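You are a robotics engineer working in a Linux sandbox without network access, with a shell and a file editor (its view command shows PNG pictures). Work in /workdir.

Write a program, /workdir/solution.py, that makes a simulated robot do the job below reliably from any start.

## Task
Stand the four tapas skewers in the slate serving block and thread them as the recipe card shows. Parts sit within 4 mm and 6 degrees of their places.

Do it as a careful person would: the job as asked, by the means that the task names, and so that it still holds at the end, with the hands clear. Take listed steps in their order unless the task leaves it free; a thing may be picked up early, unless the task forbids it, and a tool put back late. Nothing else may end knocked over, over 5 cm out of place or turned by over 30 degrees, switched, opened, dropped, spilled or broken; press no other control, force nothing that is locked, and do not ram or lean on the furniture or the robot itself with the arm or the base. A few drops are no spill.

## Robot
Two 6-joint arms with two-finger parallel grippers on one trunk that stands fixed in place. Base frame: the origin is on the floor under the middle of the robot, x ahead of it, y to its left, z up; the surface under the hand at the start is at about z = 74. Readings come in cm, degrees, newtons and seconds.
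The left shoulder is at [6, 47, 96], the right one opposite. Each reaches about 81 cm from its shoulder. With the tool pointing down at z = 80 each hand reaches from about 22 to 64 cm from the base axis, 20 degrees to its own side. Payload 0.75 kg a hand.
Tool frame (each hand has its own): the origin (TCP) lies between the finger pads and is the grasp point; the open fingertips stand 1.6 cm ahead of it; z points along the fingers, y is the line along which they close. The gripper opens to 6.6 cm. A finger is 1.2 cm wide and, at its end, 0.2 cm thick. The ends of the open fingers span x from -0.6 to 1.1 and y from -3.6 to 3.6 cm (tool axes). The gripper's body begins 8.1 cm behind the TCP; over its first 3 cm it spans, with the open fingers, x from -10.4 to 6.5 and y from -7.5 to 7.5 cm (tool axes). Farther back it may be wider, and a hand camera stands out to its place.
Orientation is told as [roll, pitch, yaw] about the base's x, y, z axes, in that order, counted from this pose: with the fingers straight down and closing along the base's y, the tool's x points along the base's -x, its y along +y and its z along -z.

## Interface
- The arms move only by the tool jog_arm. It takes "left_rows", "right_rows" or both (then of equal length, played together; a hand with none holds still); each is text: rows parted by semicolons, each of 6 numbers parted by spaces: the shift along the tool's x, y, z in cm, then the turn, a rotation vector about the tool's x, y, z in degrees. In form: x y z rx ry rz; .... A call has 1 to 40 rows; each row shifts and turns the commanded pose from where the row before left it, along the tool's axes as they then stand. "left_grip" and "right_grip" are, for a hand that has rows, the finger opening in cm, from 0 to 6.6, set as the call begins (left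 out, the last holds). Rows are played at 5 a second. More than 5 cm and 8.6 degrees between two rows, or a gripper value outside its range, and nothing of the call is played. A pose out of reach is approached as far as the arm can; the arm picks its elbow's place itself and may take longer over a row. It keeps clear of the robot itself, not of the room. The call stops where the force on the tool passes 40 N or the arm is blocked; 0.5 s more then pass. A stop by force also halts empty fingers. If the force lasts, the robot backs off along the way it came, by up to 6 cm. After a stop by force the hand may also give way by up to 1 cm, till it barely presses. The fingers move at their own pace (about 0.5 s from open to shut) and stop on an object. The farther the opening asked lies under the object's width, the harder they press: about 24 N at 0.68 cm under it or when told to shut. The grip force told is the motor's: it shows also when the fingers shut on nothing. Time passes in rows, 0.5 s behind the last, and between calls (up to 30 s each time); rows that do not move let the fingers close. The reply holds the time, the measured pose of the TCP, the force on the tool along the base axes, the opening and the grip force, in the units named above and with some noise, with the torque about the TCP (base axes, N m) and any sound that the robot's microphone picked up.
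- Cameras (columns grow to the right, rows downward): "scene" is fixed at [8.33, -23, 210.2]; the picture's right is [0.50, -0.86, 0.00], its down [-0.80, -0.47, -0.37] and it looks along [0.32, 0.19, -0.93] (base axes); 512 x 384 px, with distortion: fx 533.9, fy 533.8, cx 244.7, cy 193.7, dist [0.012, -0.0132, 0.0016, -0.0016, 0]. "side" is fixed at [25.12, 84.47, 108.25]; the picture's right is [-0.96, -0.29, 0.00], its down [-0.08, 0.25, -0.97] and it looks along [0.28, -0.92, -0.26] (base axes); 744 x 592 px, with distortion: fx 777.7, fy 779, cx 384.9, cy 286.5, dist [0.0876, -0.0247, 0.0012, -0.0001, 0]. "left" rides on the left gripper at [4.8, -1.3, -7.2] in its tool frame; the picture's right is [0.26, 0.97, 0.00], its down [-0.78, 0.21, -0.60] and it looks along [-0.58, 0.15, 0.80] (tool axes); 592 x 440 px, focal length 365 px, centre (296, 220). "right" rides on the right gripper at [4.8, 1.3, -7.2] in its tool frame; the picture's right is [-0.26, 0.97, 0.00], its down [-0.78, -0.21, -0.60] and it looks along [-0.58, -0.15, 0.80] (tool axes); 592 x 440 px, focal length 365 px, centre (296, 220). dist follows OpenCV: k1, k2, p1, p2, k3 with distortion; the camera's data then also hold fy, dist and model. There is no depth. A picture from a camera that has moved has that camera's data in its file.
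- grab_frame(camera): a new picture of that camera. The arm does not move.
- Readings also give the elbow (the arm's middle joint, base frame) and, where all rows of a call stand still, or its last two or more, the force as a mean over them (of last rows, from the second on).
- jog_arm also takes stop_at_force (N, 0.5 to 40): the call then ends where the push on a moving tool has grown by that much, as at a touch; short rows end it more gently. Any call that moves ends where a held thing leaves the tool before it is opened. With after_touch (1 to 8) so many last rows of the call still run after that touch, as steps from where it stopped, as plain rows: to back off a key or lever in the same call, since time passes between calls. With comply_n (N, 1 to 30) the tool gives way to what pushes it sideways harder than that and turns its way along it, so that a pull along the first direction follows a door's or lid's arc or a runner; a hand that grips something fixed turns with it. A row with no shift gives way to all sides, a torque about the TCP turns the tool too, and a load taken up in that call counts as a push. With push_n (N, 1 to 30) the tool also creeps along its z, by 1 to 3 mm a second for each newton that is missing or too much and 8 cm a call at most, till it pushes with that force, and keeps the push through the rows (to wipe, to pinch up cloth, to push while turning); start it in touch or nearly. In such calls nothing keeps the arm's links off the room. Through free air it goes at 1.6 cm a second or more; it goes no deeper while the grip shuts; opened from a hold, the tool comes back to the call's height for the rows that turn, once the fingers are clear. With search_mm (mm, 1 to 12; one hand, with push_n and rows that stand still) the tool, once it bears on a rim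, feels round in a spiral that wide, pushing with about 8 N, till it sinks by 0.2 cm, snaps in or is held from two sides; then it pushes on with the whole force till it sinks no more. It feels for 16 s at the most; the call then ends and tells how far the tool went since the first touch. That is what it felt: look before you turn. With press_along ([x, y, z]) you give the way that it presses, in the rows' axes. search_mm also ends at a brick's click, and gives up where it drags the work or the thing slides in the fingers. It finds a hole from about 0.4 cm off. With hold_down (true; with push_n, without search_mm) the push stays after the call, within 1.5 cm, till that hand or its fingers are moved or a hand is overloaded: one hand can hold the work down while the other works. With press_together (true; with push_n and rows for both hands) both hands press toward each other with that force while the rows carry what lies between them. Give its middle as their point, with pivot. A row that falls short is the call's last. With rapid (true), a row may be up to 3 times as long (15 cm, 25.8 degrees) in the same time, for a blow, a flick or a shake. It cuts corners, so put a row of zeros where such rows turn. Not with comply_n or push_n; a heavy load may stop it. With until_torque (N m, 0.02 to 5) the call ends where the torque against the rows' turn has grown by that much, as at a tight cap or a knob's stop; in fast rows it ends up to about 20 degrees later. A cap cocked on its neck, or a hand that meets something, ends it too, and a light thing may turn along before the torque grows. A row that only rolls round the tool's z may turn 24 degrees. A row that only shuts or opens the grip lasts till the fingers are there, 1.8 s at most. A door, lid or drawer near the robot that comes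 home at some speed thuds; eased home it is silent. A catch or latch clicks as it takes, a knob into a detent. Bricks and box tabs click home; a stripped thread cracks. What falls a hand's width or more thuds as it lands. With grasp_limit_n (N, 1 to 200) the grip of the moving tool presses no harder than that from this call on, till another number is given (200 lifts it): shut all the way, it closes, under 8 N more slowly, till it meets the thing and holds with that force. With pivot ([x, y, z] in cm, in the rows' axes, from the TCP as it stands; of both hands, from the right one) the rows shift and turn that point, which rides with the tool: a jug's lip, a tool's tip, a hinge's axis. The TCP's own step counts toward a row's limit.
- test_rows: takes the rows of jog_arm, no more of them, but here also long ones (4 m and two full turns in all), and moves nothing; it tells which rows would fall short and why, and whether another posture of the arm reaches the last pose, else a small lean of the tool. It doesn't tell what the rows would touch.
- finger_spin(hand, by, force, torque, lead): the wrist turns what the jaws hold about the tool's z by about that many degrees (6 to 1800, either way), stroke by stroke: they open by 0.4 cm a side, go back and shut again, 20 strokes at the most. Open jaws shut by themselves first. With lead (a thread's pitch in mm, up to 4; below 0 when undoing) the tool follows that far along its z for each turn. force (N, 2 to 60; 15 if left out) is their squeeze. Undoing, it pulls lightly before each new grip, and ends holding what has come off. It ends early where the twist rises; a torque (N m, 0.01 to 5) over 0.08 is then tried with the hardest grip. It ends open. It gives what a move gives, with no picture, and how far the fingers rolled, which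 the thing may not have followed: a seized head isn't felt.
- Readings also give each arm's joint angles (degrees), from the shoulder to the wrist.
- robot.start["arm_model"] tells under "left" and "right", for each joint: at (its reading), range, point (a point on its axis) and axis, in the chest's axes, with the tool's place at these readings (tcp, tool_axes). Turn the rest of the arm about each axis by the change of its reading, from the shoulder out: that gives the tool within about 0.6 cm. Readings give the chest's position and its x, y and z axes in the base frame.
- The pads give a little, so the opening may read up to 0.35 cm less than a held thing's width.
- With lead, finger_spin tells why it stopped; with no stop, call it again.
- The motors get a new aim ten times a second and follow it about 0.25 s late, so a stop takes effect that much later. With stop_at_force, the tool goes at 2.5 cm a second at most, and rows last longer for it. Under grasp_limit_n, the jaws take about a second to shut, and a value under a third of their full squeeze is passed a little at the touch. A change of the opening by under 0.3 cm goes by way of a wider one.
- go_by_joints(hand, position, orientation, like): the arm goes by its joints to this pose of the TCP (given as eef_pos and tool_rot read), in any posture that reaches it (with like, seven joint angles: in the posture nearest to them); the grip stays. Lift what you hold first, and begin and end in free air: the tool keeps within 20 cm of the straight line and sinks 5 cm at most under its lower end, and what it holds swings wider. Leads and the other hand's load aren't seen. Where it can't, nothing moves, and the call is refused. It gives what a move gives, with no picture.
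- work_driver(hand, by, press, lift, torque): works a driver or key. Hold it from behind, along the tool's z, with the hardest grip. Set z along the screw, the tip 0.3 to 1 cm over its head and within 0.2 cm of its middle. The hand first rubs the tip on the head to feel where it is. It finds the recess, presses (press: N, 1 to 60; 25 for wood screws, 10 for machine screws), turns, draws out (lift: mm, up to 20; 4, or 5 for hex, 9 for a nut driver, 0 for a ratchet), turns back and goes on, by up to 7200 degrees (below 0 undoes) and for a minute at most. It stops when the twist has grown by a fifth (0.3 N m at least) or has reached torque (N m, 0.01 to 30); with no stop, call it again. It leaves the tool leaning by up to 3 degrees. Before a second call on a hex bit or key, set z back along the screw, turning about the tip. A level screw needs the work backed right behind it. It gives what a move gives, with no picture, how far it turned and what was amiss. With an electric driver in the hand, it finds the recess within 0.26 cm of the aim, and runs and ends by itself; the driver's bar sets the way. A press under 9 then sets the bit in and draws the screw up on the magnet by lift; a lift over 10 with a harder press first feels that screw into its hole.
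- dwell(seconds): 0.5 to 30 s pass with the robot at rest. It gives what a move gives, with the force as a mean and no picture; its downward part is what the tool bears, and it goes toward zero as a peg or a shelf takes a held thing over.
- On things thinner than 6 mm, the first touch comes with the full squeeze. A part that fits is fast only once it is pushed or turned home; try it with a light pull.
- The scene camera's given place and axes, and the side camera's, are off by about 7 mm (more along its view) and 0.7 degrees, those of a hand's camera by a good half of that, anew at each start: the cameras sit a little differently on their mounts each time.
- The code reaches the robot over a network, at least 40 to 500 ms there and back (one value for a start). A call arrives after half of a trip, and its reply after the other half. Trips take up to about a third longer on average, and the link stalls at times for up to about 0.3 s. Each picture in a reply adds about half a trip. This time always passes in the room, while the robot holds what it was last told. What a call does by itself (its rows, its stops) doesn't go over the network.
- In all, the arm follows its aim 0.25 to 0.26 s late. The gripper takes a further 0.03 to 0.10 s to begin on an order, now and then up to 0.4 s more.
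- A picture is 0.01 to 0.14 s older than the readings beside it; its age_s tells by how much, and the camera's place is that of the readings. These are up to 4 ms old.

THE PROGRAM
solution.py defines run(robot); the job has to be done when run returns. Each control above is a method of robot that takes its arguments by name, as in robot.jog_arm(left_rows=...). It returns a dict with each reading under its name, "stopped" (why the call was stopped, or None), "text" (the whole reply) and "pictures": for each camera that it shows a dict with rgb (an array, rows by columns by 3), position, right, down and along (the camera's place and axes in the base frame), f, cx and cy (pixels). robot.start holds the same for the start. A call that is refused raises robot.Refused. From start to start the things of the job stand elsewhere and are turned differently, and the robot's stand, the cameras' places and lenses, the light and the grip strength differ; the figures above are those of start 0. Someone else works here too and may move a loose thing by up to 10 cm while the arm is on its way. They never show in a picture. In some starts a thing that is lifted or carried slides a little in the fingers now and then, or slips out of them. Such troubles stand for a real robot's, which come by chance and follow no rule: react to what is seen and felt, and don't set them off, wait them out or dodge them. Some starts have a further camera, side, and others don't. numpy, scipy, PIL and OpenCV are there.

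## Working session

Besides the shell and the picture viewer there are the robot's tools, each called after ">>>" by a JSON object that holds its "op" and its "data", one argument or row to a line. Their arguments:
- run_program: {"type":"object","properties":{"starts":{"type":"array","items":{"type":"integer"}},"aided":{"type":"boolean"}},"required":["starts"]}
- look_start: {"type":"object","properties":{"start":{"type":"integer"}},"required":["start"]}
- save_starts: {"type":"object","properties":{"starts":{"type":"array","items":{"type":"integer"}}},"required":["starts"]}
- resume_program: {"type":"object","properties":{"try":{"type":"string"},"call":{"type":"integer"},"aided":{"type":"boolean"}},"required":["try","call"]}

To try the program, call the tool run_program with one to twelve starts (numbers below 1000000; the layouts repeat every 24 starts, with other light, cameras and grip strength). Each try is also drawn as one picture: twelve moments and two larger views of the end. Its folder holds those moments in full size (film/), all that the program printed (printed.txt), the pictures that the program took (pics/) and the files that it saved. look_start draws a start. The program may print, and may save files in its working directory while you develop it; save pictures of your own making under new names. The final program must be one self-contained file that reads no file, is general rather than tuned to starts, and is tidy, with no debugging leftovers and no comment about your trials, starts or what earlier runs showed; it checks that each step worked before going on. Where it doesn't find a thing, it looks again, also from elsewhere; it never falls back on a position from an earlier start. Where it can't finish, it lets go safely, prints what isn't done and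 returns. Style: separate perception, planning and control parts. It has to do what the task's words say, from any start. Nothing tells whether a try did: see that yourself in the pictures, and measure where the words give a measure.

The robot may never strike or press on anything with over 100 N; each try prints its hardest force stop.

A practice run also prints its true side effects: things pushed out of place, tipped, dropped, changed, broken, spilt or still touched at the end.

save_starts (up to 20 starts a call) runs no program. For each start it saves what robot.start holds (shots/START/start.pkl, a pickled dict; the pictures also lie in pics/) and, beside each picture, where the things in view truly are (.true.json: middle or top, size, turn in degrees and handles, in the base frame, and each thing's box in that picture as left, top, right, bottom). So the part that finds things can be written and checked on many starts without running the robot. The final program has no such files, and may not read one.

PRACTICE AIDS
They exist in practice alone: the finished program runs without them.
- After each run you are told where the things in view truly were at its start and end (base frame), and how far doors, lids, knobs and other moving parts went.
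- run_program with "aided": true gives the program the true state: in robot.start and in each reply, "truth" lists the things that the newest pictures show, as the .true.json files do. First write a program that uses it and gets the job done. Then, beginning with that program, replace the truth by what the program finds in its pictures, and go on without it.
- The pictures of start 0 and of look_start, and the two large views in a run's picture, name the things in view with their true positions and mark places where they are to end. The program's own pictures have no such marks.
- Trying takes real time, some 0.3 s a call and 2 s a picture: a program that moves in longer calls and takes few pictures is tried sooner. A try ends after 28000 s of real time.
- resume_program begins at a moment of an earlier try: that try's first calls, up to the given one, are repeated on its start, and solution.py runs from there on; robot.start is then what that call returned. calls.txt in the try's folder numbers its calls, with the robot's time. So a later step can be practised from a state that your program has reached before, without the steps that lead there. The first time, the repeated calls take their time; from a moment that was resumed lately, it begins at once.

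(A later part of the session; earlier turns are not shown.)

>>> {"op": "run_program", "data": {
  "starts": [96005,96010,96000,96002,96015,96012,96001,96008,96039,96026,84015,96016]
}}

```text
start 96005: the program ran to its end; ended at 1956 s after 933 calls; force stops 0; side effects: none; picture: runs/034_start96005/film.png
truly, at the start (base frame, cm): slate serving block middle [52.3, 2.8, 75.7], turned 93.0 degrees; tapas skewer middle [45.8, -16.2, 80.9], turned -81.0 degrees; chorizo slice middle [36.1, 34.9, 74.6], turned 45.0 degrees; manchego cube middle [38.6, 9.4, 75.0], turned -92.0 degrees; green olive middle [53.1, 42.0, 75.2], turned -74.0 degrees; tapas skewer middle [49.9, -15.6, 80.9], turned -81.0 degrees; gherkin chunk middle [46.2, -40.2, 74.9], turned 100.0 degrees; pearl onion middle [40.4, -12.2, 74.9], turned 177.0 degrees; cherry tomato middle [36.5, -22.2, 75.2], turned 37.0 degrees; tapas skewer middle [54.1, -14.9, 80.9], turned -81.0 degrees; chorizo slice middle [43.0, 0.2, 74.6], turned 145.0 degrees; manchego cube middle [61.9, -2.5, 75.0], turned 4.0 degrees; green olive middle [36.9, 21.2, 75.2], turned 51.0 degrees; tapas skewer middle [58.2, -14.3, 80.9], turned -81.0 degrees; gherkin chunk middle [62.2, -40.8, 74.9], turned 136.0 degrees; pearl onion middle [59.2, -25.5, 76.1], turned 126.0 degrees
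truly, at the end (base frame, cm): slate serving block middle [52.3, 2.8, 75.7], turned 93.0 degrees; tapas skewer middle [52.9, -6.2, 81.5], turned -70.0 degrees; chorizo slice middle [51.7, 11.8, 80.0], turned 71.0 degrees; manchego cube middle [51.8, 11.9, 81.7], turned 3.0 degrees; green olive middle [51.8, 11.9, 83.9], turned -79.0 degrees; tapas skewer middle [52.1, 5.8, 81.5], turned -161.0 degrees; gherkin chunk middle [52.1, 5.7, 80.3], turned -17.0 degrees; pearl onion middle [52.1, 5.7, 82.1], turned -141.0 degrees; cherry tomato middle [52.8, -6.2, 84.3], turned 99.0 degrees; tapas skewer middle [52.5, -0.2, 81.5], turned -138.0 degrees; chorizo slice middle [52.5, -0.2, 80.0], turned 127.0 degrees; manchego cube middle [52.4, -0.1, 81.7], turned 5.0 degrees; green olive middle [52.4, -0.2, 83.9], turned -93.0 degrees; tapas skewer middle [51.8, 11.8, 81.5], turned -117.0 degrees; gherkin chunk middle [52.9, -6.2, 80.3], turned -168.0 degrees; pearl onion middle [52.9, -6.1, 82.1], turned 107.0 degrees
TEST: cubes are put on 8 degrees askew
The skewer did not go straight into place; trying again.
The skewer did not go straight into place; trying again.
The skewer did not go straight into place; trying again.
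Setback: the skewer is not where it was.
The skewer did not go straight into place; trying again.
Setback: the chorizo has moved.
Hole 1: done.
Hole 2: done.
Hole 3: done.
Hole 4: done.

start 96010: the program ran to its end; ended at 1383 s after 747 calls; force stops 0; side effects: none; picture: runs/034_start96010/film.png
truly, at the start (base frame, cm): slate serving block middle [43.0, -1.4, 75.7], turned -143.0 degrees; tapas skewer middle [42.5, -21.8, 80.9], turned -71.0 degrees; chorizo slice middle [45.1, 17.1, 75.8], turned -58.0 degrees; manchego cube middle [60.7, 28.4, 75.0], turned -30.0 degrees; green olive middle [34.0, 17.5, 76.4], turned 134.0 degrees; tapas skewer middle [46.5, -20.5, 80.9], turned -71.0 degrees; gherkin chunk middle [62.5, -13.8, 74.9], turned -154.0 degrees; pearl onion middle [66.9, -25.5, 74.9], turned -64.0 degrees; cherry tomato middle [63.9, -35.0, 75.2], turned -28.0 degrees; tapas skewer middle [50.5, -19.2, 80.9], turned -71.0 degrees; chorizo slice middle [64.0, -5.6, 74.6], turned 142.0 degrees; manchego cube middle [68.1, 8.7, 75.0], turned 124.0 degrees; green olive middle [57.1, 17.8, 75.0], turned -76.0 degrees; tapas skewer middle [54.5, -17.8, 80.9], turned -71.0 degrees; gherkin chunk middle [55.0, -37.4, 76.1], turned 168.0 degrees; pearl onion middle [43.7, -49.8, 74.9], turned -147.0 degrees
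truly, at the end (base frame, cm): slate serving block middle [43.0, -1.4, 75.7], turned -143.0 degrees; tapas skewer middle [45.4, 0.4, 81.5], turned -8.0 degrees; chorizo slice middle [50.1, 3.9, 80.0], turned -53.0 degrees; manchego cube middle [50.2, 4.0, 81.7], turned -54.0 degrees; green olive middle [40.6, -3.1, 83.9], turned 78.0 degrees; tapas skewer middle [35.8, -6.9, 81.5], turned -45.0 degrees; gherkin chunk middle [45.4, 0.4, 80.3], turned -96.0 degrees; pearl onion middle [45.3, 0.3, 82.1], turned -28.0 degrees; cherry tomato middle [45.5, 0.5, 84.3], turned 16.0 degrees; tapas skewer middle [50.2, 4.0, 81.5], turned -114.0 degrees; chorizo slice middle [40.6, -3.1, 80.0], turned -123.0 degrees; manchego cube middle [40.6, -3.3, 81.7], turned 127.0 degrees; green olive middle [50.3, 4.0, 83.9], turned 39.0 degrees; tapas skewer middle [40.7, -3.2, 81.5], turned -104.0 degrees; gherkin chunk middle [35.7, -6.9, 80.3], turned -134.0 degrees; pearl onion middle [35.7, -6.9, 82.1], turned -160.0 degrees
TEST: cubes are put on 8 degrees askew
The skewer did not go straight into place; trying again.
Hole 1: done.
Hole 2: done.
Hole 3: done.
Hole 4: done.

start 96000: the program ran to its end; ended at 1722 s after 837 calls; force stops 0; side effects: none; picture: runs/034_start96000/film.png
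truly, at the start (base frame, cm): slate serving block middle [59.1, 4.5, 75.7], turned 114.0 degrees; tapas skewer middle [43.3, -17.0, 80.9], turned -94.0 degrees; chorizo slice middle [34.4, 7.6, 74.6], turned 29.0 degrees; manchego cube middle [61.0, 37.6, 75.0], turned -8.0 degrees; green olive middle [42.9, 35.8, 76.4], turned -137.0 degrees; tapas skewer middle [47.5, -17.3, 80.9], turned -94.0 degrees; gherkin chunk middle [63.8, -38.6, 74.9], turned -1.0 degrees; pearl onion middle [63.7, -16.0, 74.9], turned -155.0 degrees; cherry tomato middle [37.7, -28.6, 75.2], turned 135.0 degrees; tapas skewer middle [51.7, -17.6, 80.9], turned -94.0 degrees; chorizo slice middle [43.4, 13.9, 74.6], turned 120.0 degrees; manchego cube middle [66.3, 31.8, 75.0], turned 180.0 degrees; green olive middle [45.1, 1.2, 75.2], turned -32.0 degrees; tapas skewer middle [55.8, -17.9, 80.9], turned -94.0 degrees; gherkin chunk middle [52.7, -42.1, 74.9], turned 100.0 degrees; pearl onion middle [42.2, -3.2, 74.9], turned -116.0 degrees
truly, at the end (base frame, cm): slate serving block middle [59.1, 4.5, 75.7], turned 114.0 degrees; tapas skewer middle [55.4, 12.8, 81.5], turned -20.0 degrees; chorizo slice middle [60.3, 1.9, 80.0], turned -51.0 degrees; manchego cube middle [60.5, 1.8, 81.7], turned 29.0 degrees; green olive middle [55.4, 12.9, 83.9], turned -80.0 degrees; tapas skewer middle [60.4, 1.8, 81.5], turned -157.0 degrees; gherkin chunk middle [57.8, 7.3, 80.3], turned -32.0 degrees; pearl onion middle [62.9, -3.7, 82.1], turned 153.0 degrees; cherry tomato middle [62.8, -3.7, 84.3], turned -27.0 degrees; tapas skewer middle [57.9, 7.3, 81.5], turned -153.0 degrees; chorizo slice middle [55.4, 12.8, 80.0], turned 114.0 degrees; manchego cube middle [55.5, 12.8,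 81.7], turned 115.0 degrees; green olive middle [60.4, 1.8, 83.9], turned -105.0 degrees; tapas skewer middle [62.8, -3.7, 81.5], turned -153.0 degrees; gherkin chunk middle [62.8, -3.6, 80.3], turned 29.0 degrees; pearl onion middle [57.8, 7.3, 82.1], turned -112.0 degrees
TEST: cubes are put on 8 degrees askew
The skewer did not go straight into place; trying again.
The gherkin did not go straight into place; trying again.
Hole 1: done.
Hole 2: done.
Hole 3: done.
Hole 4: done.

start 96002: the program ran to its end; ended at 2050 s after 918 calls; force stops 0; side effects: none; picture: runs/034_start96002/film.png
truly, at the start (base frame, cm): slate serving block middle [58.5, 9.9, 75.7], turned 172.0 degrees; tapas skewer middle [38.8, -3.8, 80.9], turned -111.0 degrees; chorizo slice middle [66.2, 34.5, 75.8], turned 119.0 degrees; manchego cube middle [73.5, 38.4, 75.0], turned -153.0 degrees; green olive middle [40.8, 26.8, 75.2], turned -42.0 degrees; tapas skewer middle [42.7, -5.3, 80.9], turned -111.0 degrees; gherkin chunk middle [40.4, -28.4, 74.9], turned 162.0 degrees; pearl onion middle [62.8, -29.5, 74.9], turned -80.0 degrees; cherry tomato middle [50.7, -27.9, 75.2], turned 107.0 degrees; tapas skewer middle [46.6, -6.7, 80.9], turned -111.0 degrees; chorizo slice middle [55.6, 18.9, 74.6], turned 90.0 degrees; manchego cube middle [50.5, 38.2, 75.0], turned 118.0 degrees; green olive middle [46.0, 48.2, 75.2], turned -163.0 degrees; tapas skewer middle [50.6, -8.2, 80.9], turned -111.0 degrees; gherkin chunk middle [64.3, -10.6, 74.9], turned -107.0 degrees; pearl onion middle [51.0, -18.4, 76.1], turned -33.0 degrees
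truly, at the end (base frame, cm): slate serving block middle [58.5, 9.9, 75.7], turned 172.0 degrees; tapas skewer middle [61.4, 9.5, 81.5], turned -56.0 degrees; chorizo slice middle [61.3, 9.5, 80.0], turned 94.0 degrees; manchego cube middle [61.5, 9.5, 81.7], turned 172.0 degrees; green olive middle [61.4, 9.5, 83.9], turned 148.0 degrees; tapas skewer middle [67.4, 8.6, 81.5], turned -14.0 degrees; gherkin chunk middle [67.3, 8.6, 80.3], turned -143.0 degrees; pearl onion middle [55.5, 10.4, 82.1], turned -111.0 degrees; cherry tomato middle [67.4, 8.6, 84.3], turned -131.0 degrees; tapas skewer middle [49.5, 11.3, 81.5], turned -177.0 degrees; chorizo slice middle [49.5, 11.4, 80.0], turned 117.0 degrees; manchego cube middle [49.6, 11.2, 81.7], turned 169.0 degrees; green olive middle [49.5, 11.2, 83.9], turned 100.0 degrees; tapas skewer middle [55.4, 10.3, 81.5], turned 78.0 degrees; gherkin chunk middle [55.3, 10.3, 80.3], turned 8.0 degrees; pearl onion middle [67.4, 8.5, 82.1], turned 133.0 degrees
TEST: cubes are put on 8 degrees askew
Setback: the skewer has moved.
The skewer did not go straight into place; trying again.
Setback: the onion is not where it was.
Hole 1: done.
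Hole 2: done.
Hole 3: done.
Hole 4: done.

start 96015: the program ran to its end; ended at 2078 s after 1017 calls; force stops 0; side effects: none; picture: runs/034_start96015/film.png
truly, at the start (base frame, cm): slate serving block middle [59.1, 7.8, 75.7], turned -44.0 degrees; tapas skewer middle [53.7, -11.3, 80.9], turned -84.0 degrees; chorizo slice middle [38.7, 11.7, 74.6], turned -142.0 degrees; manchego cube middle [48.9, 46.9, 75.0], turned -5.0 degrees; green olive middle [62.7, 23.6, 75.2], turned 116.0 degrees; tapas skewer middle [57.8, -10.8, 80.9], turned -84.0 degrees; gherkin chunk middle [62.0, -36.9, 74.9], turned -58.0 degrees; pearl onion middle [64.2, -30.1, 74.9], turned 36.0 degrees; cherry tomato middle [36.6, -10.0, 75.2], turned -44.0 degrees; tapas skewer middle [62.0, -10.4, 80.9], turned -84.0 degrees; chorizo slice middle [35.0, 25.0, 74.6], turned 3.0 degrees; manchego cube middle [56.7, 45.5, 75.0], turned -30.0 degrees; green olive middle [36.4, 33.0, 75.2], turned 82.0 degrees; tapas skewer middle [66.2, -9.9, 80.9], turned -84.0 degrees; gherkin chunk middle [37.7, -33.4, 74.9], turned -46.0 degrees; pearl onion middle [43.3, -24.9, 76.1], turned 48.0 degrees
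truly, at the end (base frame, cm): slate serving block middle [59.1, 7.8, 75.7], turned -44.0 degrees; tapas skewer middle [65.3, 1.6, 81.5], turned 139.0 degrees; chorizo slice middle [61.2, 5.8, 80.0], turned 134.0 degrees; manchego cube middle [52.6, 14.2, 81.7], turned -46.0 degrees; green olive middle [61.4, 5.7, 83.9], turned 131.0 degrees; tapas skewer middle [61.3, 5.7, 81.5], turned 171.0 degrees; gherkin chunk middle [65.3, 1.6, 80.3], turned 97.0 degrees; pearl onion middle [56.9, 9.9, 82.1], turned 90.0 degrees; cherry tomato middle [65.1, 1.7, 84.3], turned 22.0 degrees; tapas skewer middle [56.9, 9.9, 81.5], turned -148.0 degrees; chorizo slice middle [52.7, 14.1, 80.0], turned -2.0 degrees; manchego cube middle [61.4, 5.7, 81.7], turned -129.0 degrees; green olive middle [52.7, 14.2, 83.9], turned 39.0 degrees; tapas skewer middle [52.6, 14.1, 81.5], turned -106.0 degrees; gherkin chunk middle [57.0, 9.8, 80.3], turned -3.0 degrees; pearl onion middle [65.2, 1.6, 82.1], turned 145.0 degrees
TEST: cubes are put on 8 degrees askew
The skewer did not go straight into place; trying again.
The skewer did not go straight into place; trying again.
Hole 1: done.
Hole 2: done.
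Hole 3: done.
Hole 4: done.

start 96012: the program ran to its end; ended at 1546 s after 830 calls; force stops 0; side effects: none; picture: runs/034_start96012/film.png
truly, at the start (base frame, cm): slate serving block middle [55.3, 0.2, 75.7], turned -133.0 degrees; tapas skewer middle [46.2, -17.1, 80.9], turned -91.0 degrees; chorizo slice middle [24.1, 23.4, 74.6], turned 49.0 degrees; manchego cube middle [38.1, 12.7, 75.0], turned 111.0 degrees; green olive middle [65.8, 33.9, 75.2], turned 89.0 degrees; tapas skewer middle [50.4, -17.2, 80.9], turned -91.0 degrees; gherkin chunk middle [39.9, -37.0, 74.9], turned -67.0 degrees; pearl onion middle [64.2, -21.6, 74.9], turned -19.0 degrees; cherry tomato middle [36.2, -9.8, 75.2], turned 137.0 degrees; tapas skewer middle [54.6, -17.2, 80.9], turned -91.0 degrees; chorizo slice middle [59.6, 17.0, 74.6], turned 27.0 degrees; manchego cube middle [59.4, 35.3, 76.2], turned 21.0 degrees; green olive middle [64.5, 39.8, 75.2], turned -172.0 degrees; tapas skewer middle [58.8, -17.3, 80.9], turned -91.0 degrees; gherkin chunk middle [46.0, -28.2, 76.1], turned -90.0 degrees; pearl onion middle [67.5, -32.8, 74.9], turned 67.0 degrees
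truly, at the end (base frame, cm): slate serving block middle [55.3, 0.2, 75.7], turned -133.0 degrees; tapas skewer middle [53.3, -2.0, 81.5], turned -118.0 degrees; chorizo slice middle [61.4, 6.8, 80.0], turned -138.0 degrees; manchego cube middle [53.2, -2.0, 81.7], turned 49.0 degrees; green olive middle [61.5, 6.7, 83.9], turned 36.0 degrees; tapas skewer middle [49.2, -6.4, 81.5], turned -109.0 degrees; gherkin chunk middle [57.3, 2.4, 80.3], turned 105.0 degrees; pearl onion middle [49.3, -6.4, 82.1], turned 9.0 degrees; cherry tomato middle [57.3, 2.4, 84.3], turned 137.0 degrees; tapas skewer middle [61.5, 6.8, 81.5], turned 89.0 degrees; chorizo slice middle [53.3, -2.1, 80.0], turned 48.0 degrees; manchego cube middle [61.4, 6.8, 81.7], turned 46.0 degrees; green olive middle [53.2, -1.9, 83.9], turned 113.0 degrees; tapas skewer middle [57.3, 2.4, 81.5], turned -135.0 degrees; gherkin chunk middle [49.2, -6.3, 80.3], turned -103.0 degrees; pearl onion middle [57.4, 2.4, 82.1], turned 55.0 degrees
TEST: cubes are put on 8 degrees askew
The skewer did not go straight into place; trying again.
The chorizo did not go straight into place; trying again.
Setback: the chorizo is not where it was.
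The olive did not go straight into place; trying again.
Hole 1: done.
Hole 2: done.
Hole 3: done.
Hole 4: done.

start 96001: the program ran to its end; ended at 1635 s after 721 calls; force stops 0; side effects: none; picture: runs/034_start96001/film.png
truly, at the start (base frame, cm): slate serving block middle [58.8, -8.7, 75.7], turned 24.0 degrees; tapas skewer middle [45.7, -21.5, 80.9], turned -90.0 degrees; chorizo slice middle [62.1, 19.5, 75.5], turned 135.0 degrees; manchego cube middle [55.8, 18.8, 76.2], turned 154.0 degrees; green olive middle [63.7, 29.8, 75.2], turned -58.0 degrees; tapas skewer middle [49.9, -21.5, 80.9], turned -90.0 degrees; gherkin chunk middle [39.7, -44.3, 74.9], turned -161.0 degrees; pearl onion middle [37.5, -4.7, 74.9], turned -141.0 degrees; cherry tomato middle [37.8, -22.3, 75.2], turned 21.0 degrees; tapas skewer middle [54.1, -21.5, 80.9], turned -90.0 degrees; chorizo slice middle [41.2, 6.2, 74.6], turned 148.0 degrees; manchego cube middle [59.2, 13.1, 75.0], turned -157.0 degrees; green olive middle [43.9, 33.4, 75.2], turned 149.0 degrees; tapas skewer middle [58.3, -21.5, 80.9], turned -90.0 degrees; gherkin chunk middle [64.8, -41.8, 74.9], turned -18.0 degrees; pearl onion middle [50.7, -28.8, 76.1], turned -149.0 degrees
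truly, at the end (base frame, cm): slate serving block middle [58.8, -8.7, 75.7], turned 24.0 degrees; tapas skewer middle [56.1, -10.0, 81.5], turned -44.0 degrees; chorizo slice middle [56.1, -10.0, 80.0], turned 110.0 degrees; manchego cube middle [67.0, -5.1, 81.7], turned -68.0 degrees; green olive middle [67.2, -5.0, 83.9], turned -98.0 degrees; tapas skewer middle [50.7, -12.4, 81.5], turned -55.0 degrees; gherkin chunk middle [50.7, -12.4, 80.3], turned -99.0 degrees; pearl onion middle [61.6, -7.6, 82.1], turned -69.0 degrees; cherry tomato middle [50.6, -12.5, 84.3], turned 2.0 degrees; tapas skewer middle [67.1, -5.1, 81.5], turned -153.0 degrees; chorizo slice middle [67.1, -5.0, 80.0], turned 180.0 degrees; manchego cube middle [56.1, -10.1, 81.7], turned -156.0 degrees; green olive middle [56.0, -10.1, 83.9], turned -147.0 degrees; tapas skewer middle [61.6, -7.5, 81.5], turned 126.0 degrees; gherkin chunk middle [61.7, -7.5, 80.3], turned 48.0 degrees; pearl onion middle [50.6, -12.4, 82.1], turned -174.0 degrees
TEST: the skewers are pushed over by 5 degrees
se not self.finish()
                                                         ~~~~~~~~~~~^^
  File "solution.py", line 2798, in w
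    if before: before(*a, **k)
               ~~~~~~^^^^^^^^^
  File "solution.py", line 2781, in spoil
    m = reseating_move(job.workplace.calibrations, job.table, hole, job.table.stacks[hole][-1])
        ^^^^^^^^^^^^^^
NameError: cannot access free variable 'reseating_move' where it is not associated with a value in enclosing scope. Did you mean: 'rescuing_move'?

start 96008: the program ran to its end; ended at 1326 s after 651 calls; force stops 0; side effects: none; picture: runs/034_start96008/film.png
truly, at the start (base frame, cm): slate serving block middle [36.3, -16.3, 75.7], turned -90.0 degrees; tapas skewer middle [47.4, -27.8, 80.9], turned -87.0 degrees; chorizo slice middle [32.3, 21.6, 74.6], turned 109.0 degrees; manchego cube middle [68.0, 14.7, 75.0], turned -54.0 degrees; green olive middle [62.9, 15.2, 75.2], turned -140.0 degrees; tapas skewer middle [51.6, -27.6, 80.9], turned -87.0 degrees; gherkin chunk middle [62.2, -8.1, 74.9], turned -35.0 degrees; pearl onion middle [36.2, -34.6, 74.9], turned -134.0 degrees; cherry tomato middle [47.1, -50.9, 75.2], turned -12.0 degrees; tapas skewer middle [55.8, -27.3, 80.9], turned -87.0 degrees; chorizo slice middle [44.1, 2.6, 74.6], turned -159.0 degrees; manchego cube middle [39.0, 27.0, 75.0], turned -40.0 degrees; green olive middle [52.2, 28.5, 75.2], turned 177.0 degrees; tapas skewer middle [60.0, -27.1, 80.9], turned -87.0 degrees; gherkin chunk middle [67.2, -18.8, 74.9], turned -17.0 degrees; pearl onion middle [43.5, -21.6, 74.9], turned 79.0 degrees
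truly, at the end (base frame, cm): slate serving block middle [36.3, -16.3, 75.7], turned -90.0 degrees; tapas skewer middle [36.4, -7.3, 81.5], turned -100.0 degrees; chorizo slice middle [36.5, -7.2, 80.0], turned -95.0 degrees; manchego cube middle [36.4, -7.4, 81.7], turned -93.0 degrees; green olive middle [36.4, -7.4, 83.9], turned 177.0 degrees; tapas skewer middle [36.3, -25.3, 81.5], turned -160.0 degrees; gherkin chunk middle [36.2, -25.3, 80.3], turned 91.0 degrees; pearl onion middle [36.3, -25.4, 82.1], turned -104.0 degrees; cherry tomato middle [36.3, -13.4, 84.3], turned 55.0 degrees; tapas skewer middle [36.3, -13.3, 81.5], turned 177.0 degrees; chorizo slice middle [36.3, -19.2, 80.0], turned 148.0 degrees; manchego cube middle [36.4, -19.2, 81.7], turned 175.0 degrees; green olive middle [36.3, -19.3, 83.9], turned -141.0 degrees; tapas skewer middle [36.3, -19.3, 81.5], turned -52.0 degrees; gherkin chunk middle [36.3, -13.4, 80.3], turned -88.0 degrees; pearl onion middle [36.2, -13.4, 82.1], turned 130.0 degrees
Setback: the gherkin is not where it was.
TEST: the skewers are pushed over by 5 degrees
se not self.finish()
                                                         ~~~~~~~~~~~^^
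  File "solution.py", line 2798, in w
    if before: before(*a, **k)
               ~~~~~~^^^^^^^^^
  File "solution.py", line 2781, in spoil
    m = reseating_move(job.workplace.calibrations, job.table, hole, job.table.stacks[hole][-1])
        ^^^^^^^^^^^^^^
NameError: cannot access free variable 'reseating_move' where it is not associated with a value in enclosing scope. Did you mean: 'rescuing_move'?

start 96039: the program ran to its end; ended at 1768 s after 827 calls; force stops 0; side effects: none; picture: runs/034_start96039/film.png
truly, at the start (base frame, cm): slate serving block middle [59.1, 7.8, 75.7], turned -44.0 degrees; tapas skewer middle [53.7, -11.3, 80.9], turned -84.0 degrees; chorizo slice middle [38.7, 11.7, 74.6], turned -142.0 degrees; manchego cube middle [48.9, 46.9, 75.0], turned -5.0 degrees; green olive middle [62.7, 23.6, 75.2], turned 116.0 degrees; tapas skewer middle [57.8, -10.8, 80.9], turned -84.0 degrees; gherkin chunk middle [62.0, -36.9, 74.9], turned -58.0 degrees; pearl onion middle [64.2, -30.1, 74.9], turned 36.0 degrees; cherry tomato middle [36.6, -10.0, 75.2], turned -44.0 degrees; tapas skewer middle [62.0, -10.4, 80.9], turned -84.0 degrees; chorizo slice middle [35.0, 25.0, 74.6], turned 3.0 degrees; manchego cube middle [56.7, 45.5, 75.0], turned -30.0 degrees; green olive middle [36.4, 33.0, 75.2], turned 82.0 degrees; tapas skewer middle [66.2, -9.9, 80.9], turned -84.0 degrees; gherkin chunk middle [37.7, -33.4, 74.9], turned -46.0 degrees; pearl onion middle [43.3, -24.9, 76.1], turned 48.0 degrees
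truly, at the end (base frame, cm): slate serving block middle [59.1, 7.8, 75.7], turned -44.0 degrees; tapas skewer middle [65.6, 1.5, 81.5], turned 143.0 degrees; chorizo slice middle [52.6, 14.1, 80.0], turned -127.0 degrees; manchego cube middle [52.6, 14.2, 81.7], turned -44.0 degrees; green olive middle [61.4, 5.6, 83.9], turned 132.0 degrees; tapas skewer middle [61.3, 5.6, 81.5], turned 169.0 degrees; gherkin chunk middle [65.5, 1.4, 80.3], turned -92.0 degrees; pearl onion middle [56.8, 9.9, 82.1], turned 71.0 degrees; cherry tomato middle [65.4, 1.5, 84.3], turned 18.0 degrees; tapas skewer middle [56.9, 9.9, 81.5], turned -124.0 degrees; chorizo slice middle [61.2, 5.6, 80.0], turned -112.0 degrees; manchego cube middle [61.2, 5.6, 81.7], turned -135.0 degrees; green olive middle [52.7, 14.2, 83.9], turned 48.0 degrees; tapas skewer middle [52.6, 14.1, 81.5], turned -87.0 degrees; gherkin chunk middle [56.8, 9.9, 80.3], turned -52.0 degrees; pearl onion middle [65.6, 1.5, 82.1], turned -13.0 degrees
Setback: the skewer is not seen in its place.
TEST: the skewers are pushed over by 5 degrees
se not self.finish()
                                                         ~~~~~~~~~~~^^
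  File "solution.py", line 2798, in w
    if before: before(*a, **k)
               ~~~~~~^^^^^^^^^
  File "solution.py", line 2781, in spoil
    m = reseating_move(job.workplace.calibrations, job.table, hole, job.table.stacks[hole][-1])
        ^^^^^^^^^^^^^^
NameError: cannot access free variable 'reseating_move' where it is not associated with a value in enclosing scope. Did you mean: 'rescuing_move'?

start 96026: the program ran to its end; ended at 1598 s after 788 calls; force stops 0; side effects: none; picture: runs/034_start96026/film.png
truly, at the start (base frame, cm): slate serving block middle [58.5, 9.9, 75.7], turned 172.0 degrees; tapas skewer middle [38.8, -3.8, 80.9], turned -111.0 degrees; chorizo slice middle [66.2, 34.5, 75.8], turned 119.0 degrees; manchego cube middle [73.5, 38.4, 75.0], turned -153.0 degrees; green olive middle [40.8, 26.8, 75.2], turned -42.0 degrees; tapas skewer middle [42.7, -5.3, 80.9], turned -111.0 degrees; gherkin chunk middle [40.4, -28.4, 74.9], turned 162.0 degrees; pearl onion middle [62.8, -29.5, 74.9], turned -80.0 degrees; cherry tomato middle [50.7, -27.9, 75.2], turned 107.0 degrees; tapas skewer middle [46.6, -6.7, 80.9], turned -111.0 degrees; chorizo slice middle [55.6, 18.9, 74.6], turned 90.0 degrees; manchego cube middle [50.5, 38.2, 75.0], turned 118.0 degrees; green olive middle [46.0, 48.2, 75.2], turned -163.0 degrees; tapas skewer middle [50.6, -8.2, 80.9], turned -111.0 degrees; gherkin chunk middle [64.3, -10.6, 74.9], turned -107.0 degrees; pearl onion middle [51.0, -18.4, 76.1], turned -33.0 degrees
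truly, at the end (base frame, cm): slate serving block middle [58.5, 9.9, 75.7], turned 172.0 degrees; tapas skewer middle [55.5, 10.3, 81.5], turned -156.0 degrees; chorizo slice middle [61.4, 9.6, 80.0], turned 2.0 degrees; manchego cube middle [61.3, 9.5, 81.7], turned 172.0 degrees; green olive middle [61.4, 9.4, 83.9], turned 149.0 degrees; tapas skewer middle [61.4, 9.5, 81.5], turned -37.0 degrees; gherkin chunk middle [67.3, 8.5, 80.3], turned -26.0 degrees; pearl onion middle [55.5, 10.3, 82.1], turned -41.0 degrees; cherry tomato middle [67.4, 8.5, 84.3], turned -140.0 degrees; tapas skewer middle [67.4, 8.5, 81.5], turned -23.0 degrees; chorizo slice middle [49.5, 11.2, 80.0], turned 71.0 degrees; manchego cube middle [49.6, 11.3, 81.7], turned 172.0 degrees; green olive middle [49.5, 11.1, 83.9], turned 110.0 degrees; tapas skewer middle [49.5, 11.2, 81.5], turned -168.0 degrees; gherkin chunk middle [55.5, 10.3, 80.3], turned 4.0 degrees; pearl onion middle [67.5, 8.5, 82.1], turned 93.0 degrees
The skewer did not go straight into place; trying again.
The skewer did not go straight into place; trying again.
The skewer did not go straight into place; trying again.
Setback: the chorizo has moved.
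TEST: the skewers are pushed over by 5 degrees
se not self.finish()
                                                         ~~~~~~~~~~~^^
  File "solution.py", line 2798, in w
    if before: before(*a, **k)
               ~~~~~~^^^^^^^^^
  File "solution.py", line 2781, in spoil
    m = reseating_move(job.workplace.calibrations, job.table, hole, job.table.stacks[hole][-1])
        ^^^^^^^^^^^^^^
NameError: cannot access free variable 'reseating_move' where it is not associated with a value in enclosing scope. Did you mean: 'rescuing_move'?

start 84015: the program ran to its end; ended at 1809 s after 879 calls; force stops 0; side effects: none; picture: runs/034_start84015/film.png
truly, at the start (base frame, cm): slate serving block middle [59.1, 7.8, 75.7], turned -44.0 degrees; tapas skewer middle [53.7, -11.3, 80.9], turned -84.0 degrees; chorizo slice middle [38.7, 11.7, 74.6], turned -142.0 degrees; manchego cube middle [48.9, 46.9, 75.0], turned -5.0 degrees; green olive middle [62.7, 23.6, 75.2], turned 116.0 degrees; tapas skewer middle [57.8, -10.8, 80.9], turned -84.0 degrees; gherkin chunk middle [62.0, -36.9, 74.9], turned -58.0 degrees; pearl onion middle [64.2, -30.1, 74.9], turned 36.0 degrees; cherry tomato middle [36.6, -10.0, 75.2], turned -44.0 degrees; tapas skewer middle [62.0, -10.4, 80.9], turned -84.0 degrees; chorizo slice middle [35.0, 25.0, 74.6], turned 3.0 degrees; manchego cube middle [56.7, 45.5, 75.0], turned -30.0 degrees; green olive middle [36.4, 33.0, 75.2], turned 82.0 degrees; tapas skewer middle [66.2, -9.9, 80.9], turned -84.0 degrees; gherkin chunk middle [37.7, -33.4, 74.9], turned -46.0 degrees; pearl onion middle [43.3, -24.9, 76.1], turned 48.0 degrees
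truly, at the end (base frame, cm): slate serving block middle [59.1, 7.8, 75.7], turned -44.0 degrees; tapas skewer middle [65.5, 1.5, 81.5], turned 146.0 degrees; chorizo slice middle [61.3, 5.8, 80.0], turned 124.0 degrees; manchego cube middle [52.7, 14.1, 81.7], turned -44.0 degrees; green olive middle [61.3, 5.8, 83.9], turned 132.0 degrees; tapas skewer middle [61.3, 5.7, 81.5], turned -165.0 degrees; gherkin chunk middle [65.6, 1.5, 80.3], turned 107.0 degrees; pearl onion middle [56.9, 9.9, 82.1], turned 65.0 degrees; cherry tomato middle [65.5, 1.5, 84.3], turned 23.0 degrees; tapas skewer middle [56.9, 9.9, 81.5], turned -127.0 degrees; chorizo slice middle [52.7, 14.1, 80.0], turned 31.0 degrees; manchego cube middle [61.2, 5.8, 81.7], turned -134.0 degrees; green olive middle [52.7, 14.1, 83.9], turned 37.0 degrees; tapas skewer middle [52.7, 14.1, 81.5], turned -89.0 degrees; gherkin chunk middle [56.9, 9.8, 80.3], turned 1.0 degrees; pearl onion middle [65.5, 1.6, 82.1], turned 140.0 degrees
Hole 1: done.
Hole 2: done.
Hole 3: done.
Hole 4: done.

start 96016: the program ran to its end; ended at 1384 s after 668 calls; force stops 0; side effects: none; picture: runs/034_start96016/film.png
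truly, at the start (base frame, cm): slate serving block middle [51.2, -19.1, 75.7], turned -87.0 degrees; tapas skewer middle [44.2, -36.1, 80.9], turned -94.0 degrees; chorizo slice middle [27.9, 10.6, 74.6], turned 91.0 degrees; manchego cube middle [52.8, 20.6, 75.0], turned 67.0 degrees; green olive middle [42.4, -4.6, 75.2], turned 140.0 degrees; tapas skewer middle [48.4, -36.4, 80.9], turned -94.0 degrees; gherkin chunk middle [66.1, -21.8, 74.9], turned 100.0 degrees; pearl onion middle [66.9, -28.1, 74.9], turned -27.0 degrees; cherry tomato middle [55.6, -62.1, 75.2], turned 66.0 degrees; tapas skewer middle [52.6, -36.7, 80.9], turned -94.0 degrees; chorizo slice middle [66.4, -10.4, 74.6], turned -107.0 degrees; manchego cube middle [62.0, -0.7, 75.0], turned 126.0 degrees; green olive middle [48.3, -4.5, 75.0], turned -166.0 degrees; tapas skewer middle [56.8, -36.9, 80.9], turned -94.0 degrees; gherkin chunk middle [32.6, -56.3, 74.9], turned -126.0 degrees; pearl onion middle [37.1, -26.2, 74.9], turned -31.0 degrees
truly, at the end (base frame, cm): slate serving block middle [51.2, -19.1, 75.7], turned -87.0 degrees; tapas skewer middle [51.3, -22.2, 81.5], turned 132.0 degrees; chorizo slice middle [51.2, -22.1, 80.0], turned 16.0 degrees; manchego cube middle [50.6, -10.1, 81.7], turned 3.0 degrees; green olive middle [51.3, -22.2, 83.9], turned 132.0 degrees; tapas skewer middle [51.7, -28.1, 81.5], turned -159.0 degrees; gherkin chunk middle [50.9, -16.2, 80.3], turned 113.0 degrees; pearl onion middle [51.6, -28.0, 82.1], turned -42.0 degrees; cherry tomato middle [51.0, -16.1, 84.3], turned 128.0 degrees; tapas skewer middle [51.0, -16.2, 81.5], turned -129.0 degrees; chorizo slice middle [50.6, -10.3, 80.0], turned -155.0 degrees; manchego cube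 middle [51.4, -22.1, 81.7], turned 2.0 degrees; green olive middle [50.8, -10.3, 83.9], turned 120.0 degrees; tapas skewer middle [50.7, -10.2, 81.5], turned -129.0 degrees; gherkin chunk middle [51.6, -28.1, 80.3], turned -41.0 degrees; pearl onion middle [51.0, -16.2, 82.1], turned -89.0 degrees
Hole 1: done.
Hole 2: done.
Hole 3: done.
Hole 4: done.
```

```bash
cd /workdir && for s in 96005 96010 96000 96002 96015 96012; do echo "#### $s"; grep -E "!!!|close|holds|righted|SPOILT|reseat" runs/034_start$s/notes.txt | cut -c1-200 | tail -40; done
```

```text
#### 96005
444 !!! Setback the chorizo has moved
770 === reseat 0 manchego [51.71 11.6  81.71] t1 h175 left cost 2.3 lean 10 drop 0.0 open 3.7
777  close manchego skewer t0.2 off [-0.01 -0.    0.  ] yaw -8.5
779  close manchego skewer t0.2 off [-0.01 -0.02  0.  ] yaw -8.1
782  holds [ 0.23 -0.    0.94] w 2.03
787  righted True
787 === reseat 0 olive [51.74 11.68 83.91] t0 h0 left cost 1.5 lean 10 drop 0.0 open 3.6
793  close olive skewer t0.4 off [-0.11  0.03  0.  ] 
793 === reseat 1 tomato [52.15  5.79 84.22] t1 h0 left cost 1.1 lean 20 drop 0.0 open 4.4
799  close tomato skewer t0.6 off [ 0.22 -0.08  0.  ] 
799 === reseat 2 manchego [52.55 -0.26 81.67] t0 h101 right cost 5.2 lean 35 drop 0.0 open 3.9
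806  close manchego skewer t0.3 off [0.24 0.1  0.  ] yaw 7.8
808  close manchego skewer t0.5 off [0.29 0.09 0.  ] yaw 6.8
811  holds [0.46 0.   1.13] w 1.97
816  righted True
816 === reseat 2 olive [52.34 -0.34 83.95] t1 h0 right cost 2.6 lean 30 drop 0.0 open 3.6
822  close olive skewer t0.4 off [-0.01  0.03  0.  ] 
822 === reseat 3 tomato [52.73 -6.42 84.19] t0 h0 right cost 1.1 lean 20 drop 0.0 open 4.4
828  close tomato skewer t0.7 off [0.17 0.08 0.  ] 
845 === reseat 0 manchego [51.69 11.57 81.7 ] t0 h-95 left cost 2.4 lean 15 drop 0.0 open 3.9
851  close manchego skewer t0.2 off [-0.03 -0.1   0.  ] yaw -8.9
853  close manchego skewer t0.3 off [-0.07 -0.16  0.  ] yaw -8.8
856  holds [ 0.62 -0.    1.3 ] w 1.98
861  righted True
861 === reseat 0 olive [51.68 11.7  83.92] t1 h0 left cost 1.2 lean 10 drop 0.0 open 3.6
867  close olive skewer t0.5 off [0.07 0.04 0.  ] 
867 === reseat 1 tomato [52.23  5.81 84.12] t1 h0 left cost 1.1 lean 20 drop 0.0 open 4.4
873  close tomato skewer t0.7 off [ 0.23 -0.07  0.  ] 
873 === reseat 2 olive [52.37 -0.34 83.93] t1 h0 right cost 2.5 lean 30 drop 0.0 open 3.6
880  close olive skewer t0.2 off [-0.06 -0.01  0.  ] 
880 === reseat 3 tomato [52.74 -6.46 84.18] t1 h0 right cost 1.1 lean 20 drop 0.0 open 4.4
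886  close tomato skewer t0.5 off [0.09 0.01 0.  ] 
902 === reseat 0 olive [51.83 11.73 83.92] t1 h0 left cost 1.2 lean 10 drop 0.0 open 3.6
909  close olive skewer t0.7 off [0.17 0.06 0.  ] 
909 === reseat 1 tomato [52.24  5.75 84.03] t1 h0 left cost 1.1 lean 20 drop 0.0 open 4.4
915  close tomato skewer t0.8 off [ 0.24 -0.08  0.  ] 
915 === reseat 2 olive [52.36 -0.36 83.93] t0 h0 right cost 2.5 lean 30 drop 0.0 open 3.6
922  close olive skewer t0.4 off [-0.08 -0.03  0.  ] 
922 === reseat 3 tomato [52.79 -6.47 84.14] t1 h0 right cost 1.1 lean 20 drop 0.0 open 4.4
928  close tomato skewer t0.6 off [0.15 0.06 0.  ] 
#### 96010
634 === reseat 0 manchego [51.2   3.71 81.62] t1 h28 left cost 3.0 lean 20 drop 0.0 open 3.9
640  close manchego skewer t0.2 off [ 0.09 -0.18  0.  ] yaw -7.5
642  close manchego skewer t0.7 off [ 0.17 -0.28  0.  ] yaw -7.2
645  holds [0.29 0.   0.99] w 1.99
650  righted True
650 === reseat 0 olive [51.27  3.81 83.84] t1 h0 left cost 1.5 lean 20 drop 0.0 open 3.6
656  close olive skewer t2.6 off [-0.24  0.29  0.  ] 
658  close olive skewer t2.8 off [-0.33  0.34  0.  ] 
661  holds [0.27 0.   1.01] w 1.91
666  righted True
666 === reseat 1 tomato [46.4   0.24 84.24] t0 h0 left cost 1.1 lean 20 drop 0.0 open 4.4
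672  close tomato skewer t0.2 off [0.22 0.01 0.  ] 
672 === reseat 2 manchego [41.55 -3.45 81.63] t1 h134 right cost 2.3 lean 5 drop 0.0 open 3.7
679  close manchego skewer t0.8 off [ 0.17 -0.07  0.  ] yaw 9.3
681  close manchego skewer t0.9 off [ 0.2  -0.05  0.  ] yaw 8.5
684  holds [0.17 0.   0.75] w 1.98
689  righted True
689 === reseat 2 olive [41.66 -3.49 83.91] t1 h0 right cost 1.4 lean 5 drop 0.0 open 3.6
695  close olive skewer t0.6 off [-0.    0.08  0.  ] 
695 === reseat 3 tomato [36.75 -7.05 84.21] t0 h0 right cost 0.5 lean 0 drop 0.0 open 4.4
701  close tomato skewer t0.1 off [0.11 0.06 0.  ] 
717 === reseat 0 olive [51.2   3.92 83.99] t1 h0 left cost 2.2 lean 20 drop 0.0 open 3.6
723  close olive skewer t0.7 off [ 0.1  -0.01  0.  ] 
723 === reseat 1 tomato [46.52  0.37 84.14] t2 h0 left cost 1.1 lean 20 drop 0.0 open 4.4
729  close tomato skewer t0.3 off [ 0.26 -0.    0.  ] 
729 === reseat 2 olive [41.53 -3.26 83.87] t0 h0 right cost 1.4 lean 5 drop 0.0 open 3.6
736  close olive skewer t0.6 off [-0.06  0.14  0.  ] 
736 === reseat 3 tomato [36.81 -6.96 84.05] t0 h0 right cost 0.5 lean 0 drop 0.0 open 4.4
742  close tomato skewer t0.2 off [0.12 0.03 0.  ] 
#### 96000
677  close manchego skewer t0.8 off [ 0.2  -0.13  0.  ] yaw -8.0
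680  holds [ 0.35 -0.    0.97] w 2.08
685  righted True
685 === reseat 0 olive [55.42 12.82 83.87] t0 h0 left cost 1.5 lean 15 drop 0.0 open 3.6
691  close olive skewer t2.3 off [0.34 0.01 0.  ] 
693  close olive skewer t2.8 off [0.47 0.05 0.  ] 
696  holds [ 0.36 -0.    1.09] w 1.90
701  righted True
701 === reseat 1 tomato [57.86  7.41 84.2 ] t1 h0 left cost 1.7 lean 30 drop 0.0 open 4.4
707  close tomato skewer t0.5 off [ 0.15 -0.14  0.  ] 
707 === reseat 2 olive [60.49  1.95 83.91] t1 h0 right cost 6.2 lean 50 drop 0.0 open 3.6
714  close olive skewer t0.7 off [ 0.07 -0.01  0.  ] 
714 === reseat 3 tomato [63.   -3.55 84.17] t1 h0 right cost 3.9 lean 45 drop 0.0 open 4.4
720  close tomato skewer t0.1 off [0.15 0.06 0.  ] 
735 === reseat 0 manchego [54.94 13.16 81.7 ] t5 h94 left cost 5.3 lean 20 drop 0.0 open 3.9
741  close manchego skewer t4.9 off [-0.34  0.26  0.  ] yaw -19.9
743  close manchego skewer t5.2 off [-0.34  0.32  0.  ] yaw -19.5
746  holds [ 0.19 -0.    0.99] w 1.97
751  righted True
751 === reseat 0 olive [54.65 13.21 83.84] t5 h0 left cost 2.4 lean 20 drop 0.0 open 3.6
757  close olive skewer t3.8 off [-0.16 -0.51  0.  ] 
759  close olive skewer t3.9 off [-0.08 -0.55  0.  ] 
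762  holds [0.36 0.   1.14] w 1.90
767  righted True
767 === reseat 1 tomato [57.82  7.41 84.22] t1 h0 left cost 2.0 lean 25 drop 0.0 open 4.4
773  close tomato skewer t0.7 off [ 0.21 -0.18  0.  ] 
773 === reseat 2 olive [60.46  1.92 83.95] t1 h0 right cost 6.2 lean 50 drop 0.0 open 3.6
780  close olive skewer t0.4 off [0.1  0.03 0.  ] 
780 === reseat 3 tomato [62.94 -3.57 84.2 ] t1 h0 right cost 3.8 lean 45 drop 0.0 open 4.4
786  close tomato skewer t0.6 off [0.22 0.13 0.  ] 
801 === reseat 0 olive [55.38 13.07 83.99] t1 h0 left cost 2.9 lean 15 drop 0.0 open 3.6
807  close olive skewer t0.7 off [ 0.08 -0.02  0.  ] 
807 === reseat 1 tomato [57.8   7.42 84.24] t2 h0 left cost 2.0 lean 25 drop 0.0 open 4.4
813  close tomato skewer t0.4 off [ 0.15 -0.18  0.  ] 
813 === reseat 2 manchego [60.54  1.99 81.67] t1 h-151 right cost 7.2 lean 50 drop 0.0 open 3.7
820  close manchego skewer t0.7 off [0.37 0.08 0.  ] yaw 4.4
820 === reseat 2 olive [60.47  2.   83.94] t1 h0 right cost 6.2 lean 50 drop 0.0 open 3.6
826  close olive skewer t0.1 off [0.1 0.  0. ] 
826 === reseat 3 tomato [62.95 -3.53 84.25] t1 h0 right cost 3.8 lean 45 drop 0.0 open 4.4
832  close tomato skewer t0.3 off [0.17 0.11 0.  ] 
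#### 96002
85 !!! Setback the skewer has moved
129 !!! Rethink
452 !!! Setback the onion is not where it was
583 === reseat 2 manchego [61.85 10.28 81.66] t1 h2 left cost 4.1 lean 30 drop 0.0 open 3.9
589  close manchego skewer t0.5 off [-0.01  0.01  0.  ] yaw 9.2
591  close manchego skewer t0.7 off [0.15 0.01 0.  ] yaw 9.3
594  holds [ 0.21 -0.    1.11] w 1.96
599  righted True
643 === reseat 0 manchego [49.92 11.94 81.63] t0 h164 left cost 2.5 lean 5 drop 0.0 open 3.7
649  close manchego skewer t0.6 off [0.13 0.09 0.  ] yaw -7.8
651  close manchego skewer t0.5 off [0.17 0.08 0.  ] yaw -8.0
654  holds [ 0.37 -0.    0.72] w 1.98
659  righted True
670 === reseat 2 manchego [61.4  10.33 81.67] t3 h167 left cost 7.4 lean 30 drop 0.0 open 3.9
676  close manchego skewer t3.4 off [-0.29  0.13  0.  ] yaw -2.9
678  close manchego skewer t3.4 off [-0.27  0.14  0.  ] yaw -2.7
681  holds [0.35 0.   1.15] w 1.98
686  righted True
888 === reseat 0 olive [49.86 11.93 83.92] t1 h0 left cost 1.1 lean 5 drop 0.0 open 3.6
895  close olive skewer t0.9 off [0.06 0.04 0.  ] 
895 === reseat 1 tomato [55.8  11.15 84.18] t1 h0 left cost 1.2 lean 20 drop 0.0 open 4.4
901  close tomato skewer t0.5 off [0.14 0.11 0.  ] 
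901 === reseat 2 olive [61.85 10.31 83.88] t0 h0 left cost 2.8 lean 30 drop 0.0 open 3.6
907  close olive skewer t0.8 off [-0.    0.15  0.  ] 
907 === reseat 3 tomato [67.96  9.43 84.18] t1 h0 left cost 9.9 lean 45 drop 2.3 open 4.4
913  close tomato skewer t0.5 off [0.26 0.   0.  ] 
#### 96015
630 === reseat 2 manchego [61.55  5.97 81.63] t1 h-36 left cost 6.6 lean 35 drop 0.0 open 3.7
636  close manchego skewer t0.4 off [-0.01  0.01  0.  ] yaw 8.6
638  close manchego skewer t0.4 off [-0.01  0.01  0.  ] yaw 8.2
641  holds [ 0.23 -0.    1.14] w 2.03
646  righted True
661 === reseat 2 manchego [61.65  5.92 81.65] t0 h142 left cost 8.9 lean 35 drop 0.0 open 3.7
668  close manchego skewer t0.5 off [ 0.1 -0.   0. ] yaw 5.2
670  close manchego skewer t0.6 off [0.06 0.02 0.  ] yaw 5.6
673  holds [0.28 0.   1.15] w 1.99
678  righted True
690 === reseat 2 manchego [61.57  5.91 81.64] t0 h-39 left cost 12.4 lean 35 drop 0.0 open 4.2
697  close manchego skewer t0.2 off [-0.   -0.06  0.  ] yaw 5.0
699  close manchego skewer t0.8 off [ 0.19 -0.14  0.  ] yaw 5.1
702  holds [ 0.32 -0.    1.13] w 2.03
707  righted True
719 === reseat 2 manchego [61.27  6.15 81.65] t3 h40 left cost 14.2 lean 35 drop 0.0 open 4.2
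726  close manchego skewer t3.2 off [-0.31  0.12  0.  ] yaw -6.6
728  close manchego skewer t3.0 off [-0.25  0.03  0.  ] yaw -6.3
731  holds [0.39 0.   1.04] w 2.02
736  righted True
783 === reseat 0 manchego [52.89 14.33 81.6 ] t0 h38 left cost 2.5 lean 10 drop 0.0 open 3.7
789  close manchego skewer t0.2 off [-0.04  0.01  0.  ] yaw -8.7
791  close manchego skewer t0.1 off [-0.01 -0.01  0.  ] yaw -8.5
794  holds [0.01 0.   0.82] w 2.01
799  righted True
987 === reseat 0 olive [53.   14.43 84.  ] t1 h0 left cost 1.0 lean 10 drop 0.0 open 3.6
994  close olive skewer t1.0 off [0.16 0.2  0.  ] 
994 === reseat 1 tomato [57.09 10.18 84.27] t1 h0 left cost 1.4 lean 25 drop 0.0 open 4.4
1000  close tomato skewer t0.4 off [ 0.09 -0.04  0.  ] 
1000 === reseat 2 olive [61.73  5.98 83.97] t0 h0 left cost 3.3 lean 40 drop 0.0 open 3.6
1006  close olive skewer t0.5 off [0.13 0.09 0.  ] 
1006 === reseat 3 tomato [65.56  2.   84.18] t2 h0 left cost 15.7 lean 52 drop 0.0 open 3.6
1012  close tomato skewer t0.5 off [0.12 0.   0.  ] 
#### 96012
312 !!! Rethink
360 !!! Setback the chorizo is not where it was
520 === reseat 0 manchego [61.56  6.72 81.69] t2 h129 left cost 3.7 lean 35 drop 0.0 open 3.7
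526  close manchego skewer t0.3 off [-0.08 -0.1   0.  ] yaw -7.9
528  close manchego skewer t0.3 off [-0.08 -0.1   0.  ] yaw -7.6
531  holds [0.29 0.   1.02] w 1.99
536  righted True
583 === reseat 2 manchego [53.43 -2.03 81.7 ] t2 h-33 right cost 3.4 lean 30 drop 0.0 open 3.7
590  close manchego skewer t0.4 off [0.19 0.   0.  ] yaw 9.7
592  close manchego skewer t0.4 off [ 0.18 -0.    0.  ] yaw 9.8
595  holds [0.18 0.   1.13] w 2.00
600  righted True
800 === reseat 0 olive [61.65  6.8  83.92] t1 h0 left cost 3.0 lean 35 drop 0.0 open 3.6
806  close olive skewer t0.6 off [ 0.16 -0.22  0.  ] 
806 === reseat 1 tomato [57.42  2.41 84.24] t1 h0 left cost 2.3 lean 35 drop 0.0 open 4.4
812  close tomato skewer t1.5 off [ 0.35 -0.4   0.  ] 
812 === reseat 2 olive [53.33 -1.74 83.94] t1 h0 right cost 2.6 lean 30 drop 0.0 open 3.6
819  close olive skewer t0.6 off [-0.03 -0.03  0.  ] 
819 === reseat 3 tomato [49.27 -6.36 84.29] t1 h0 right cost 0.9 lean 15 drop 0.0 open 4.4
825  close tomato skewer t1.0 off [0.22 0.02 0.  ] 
```

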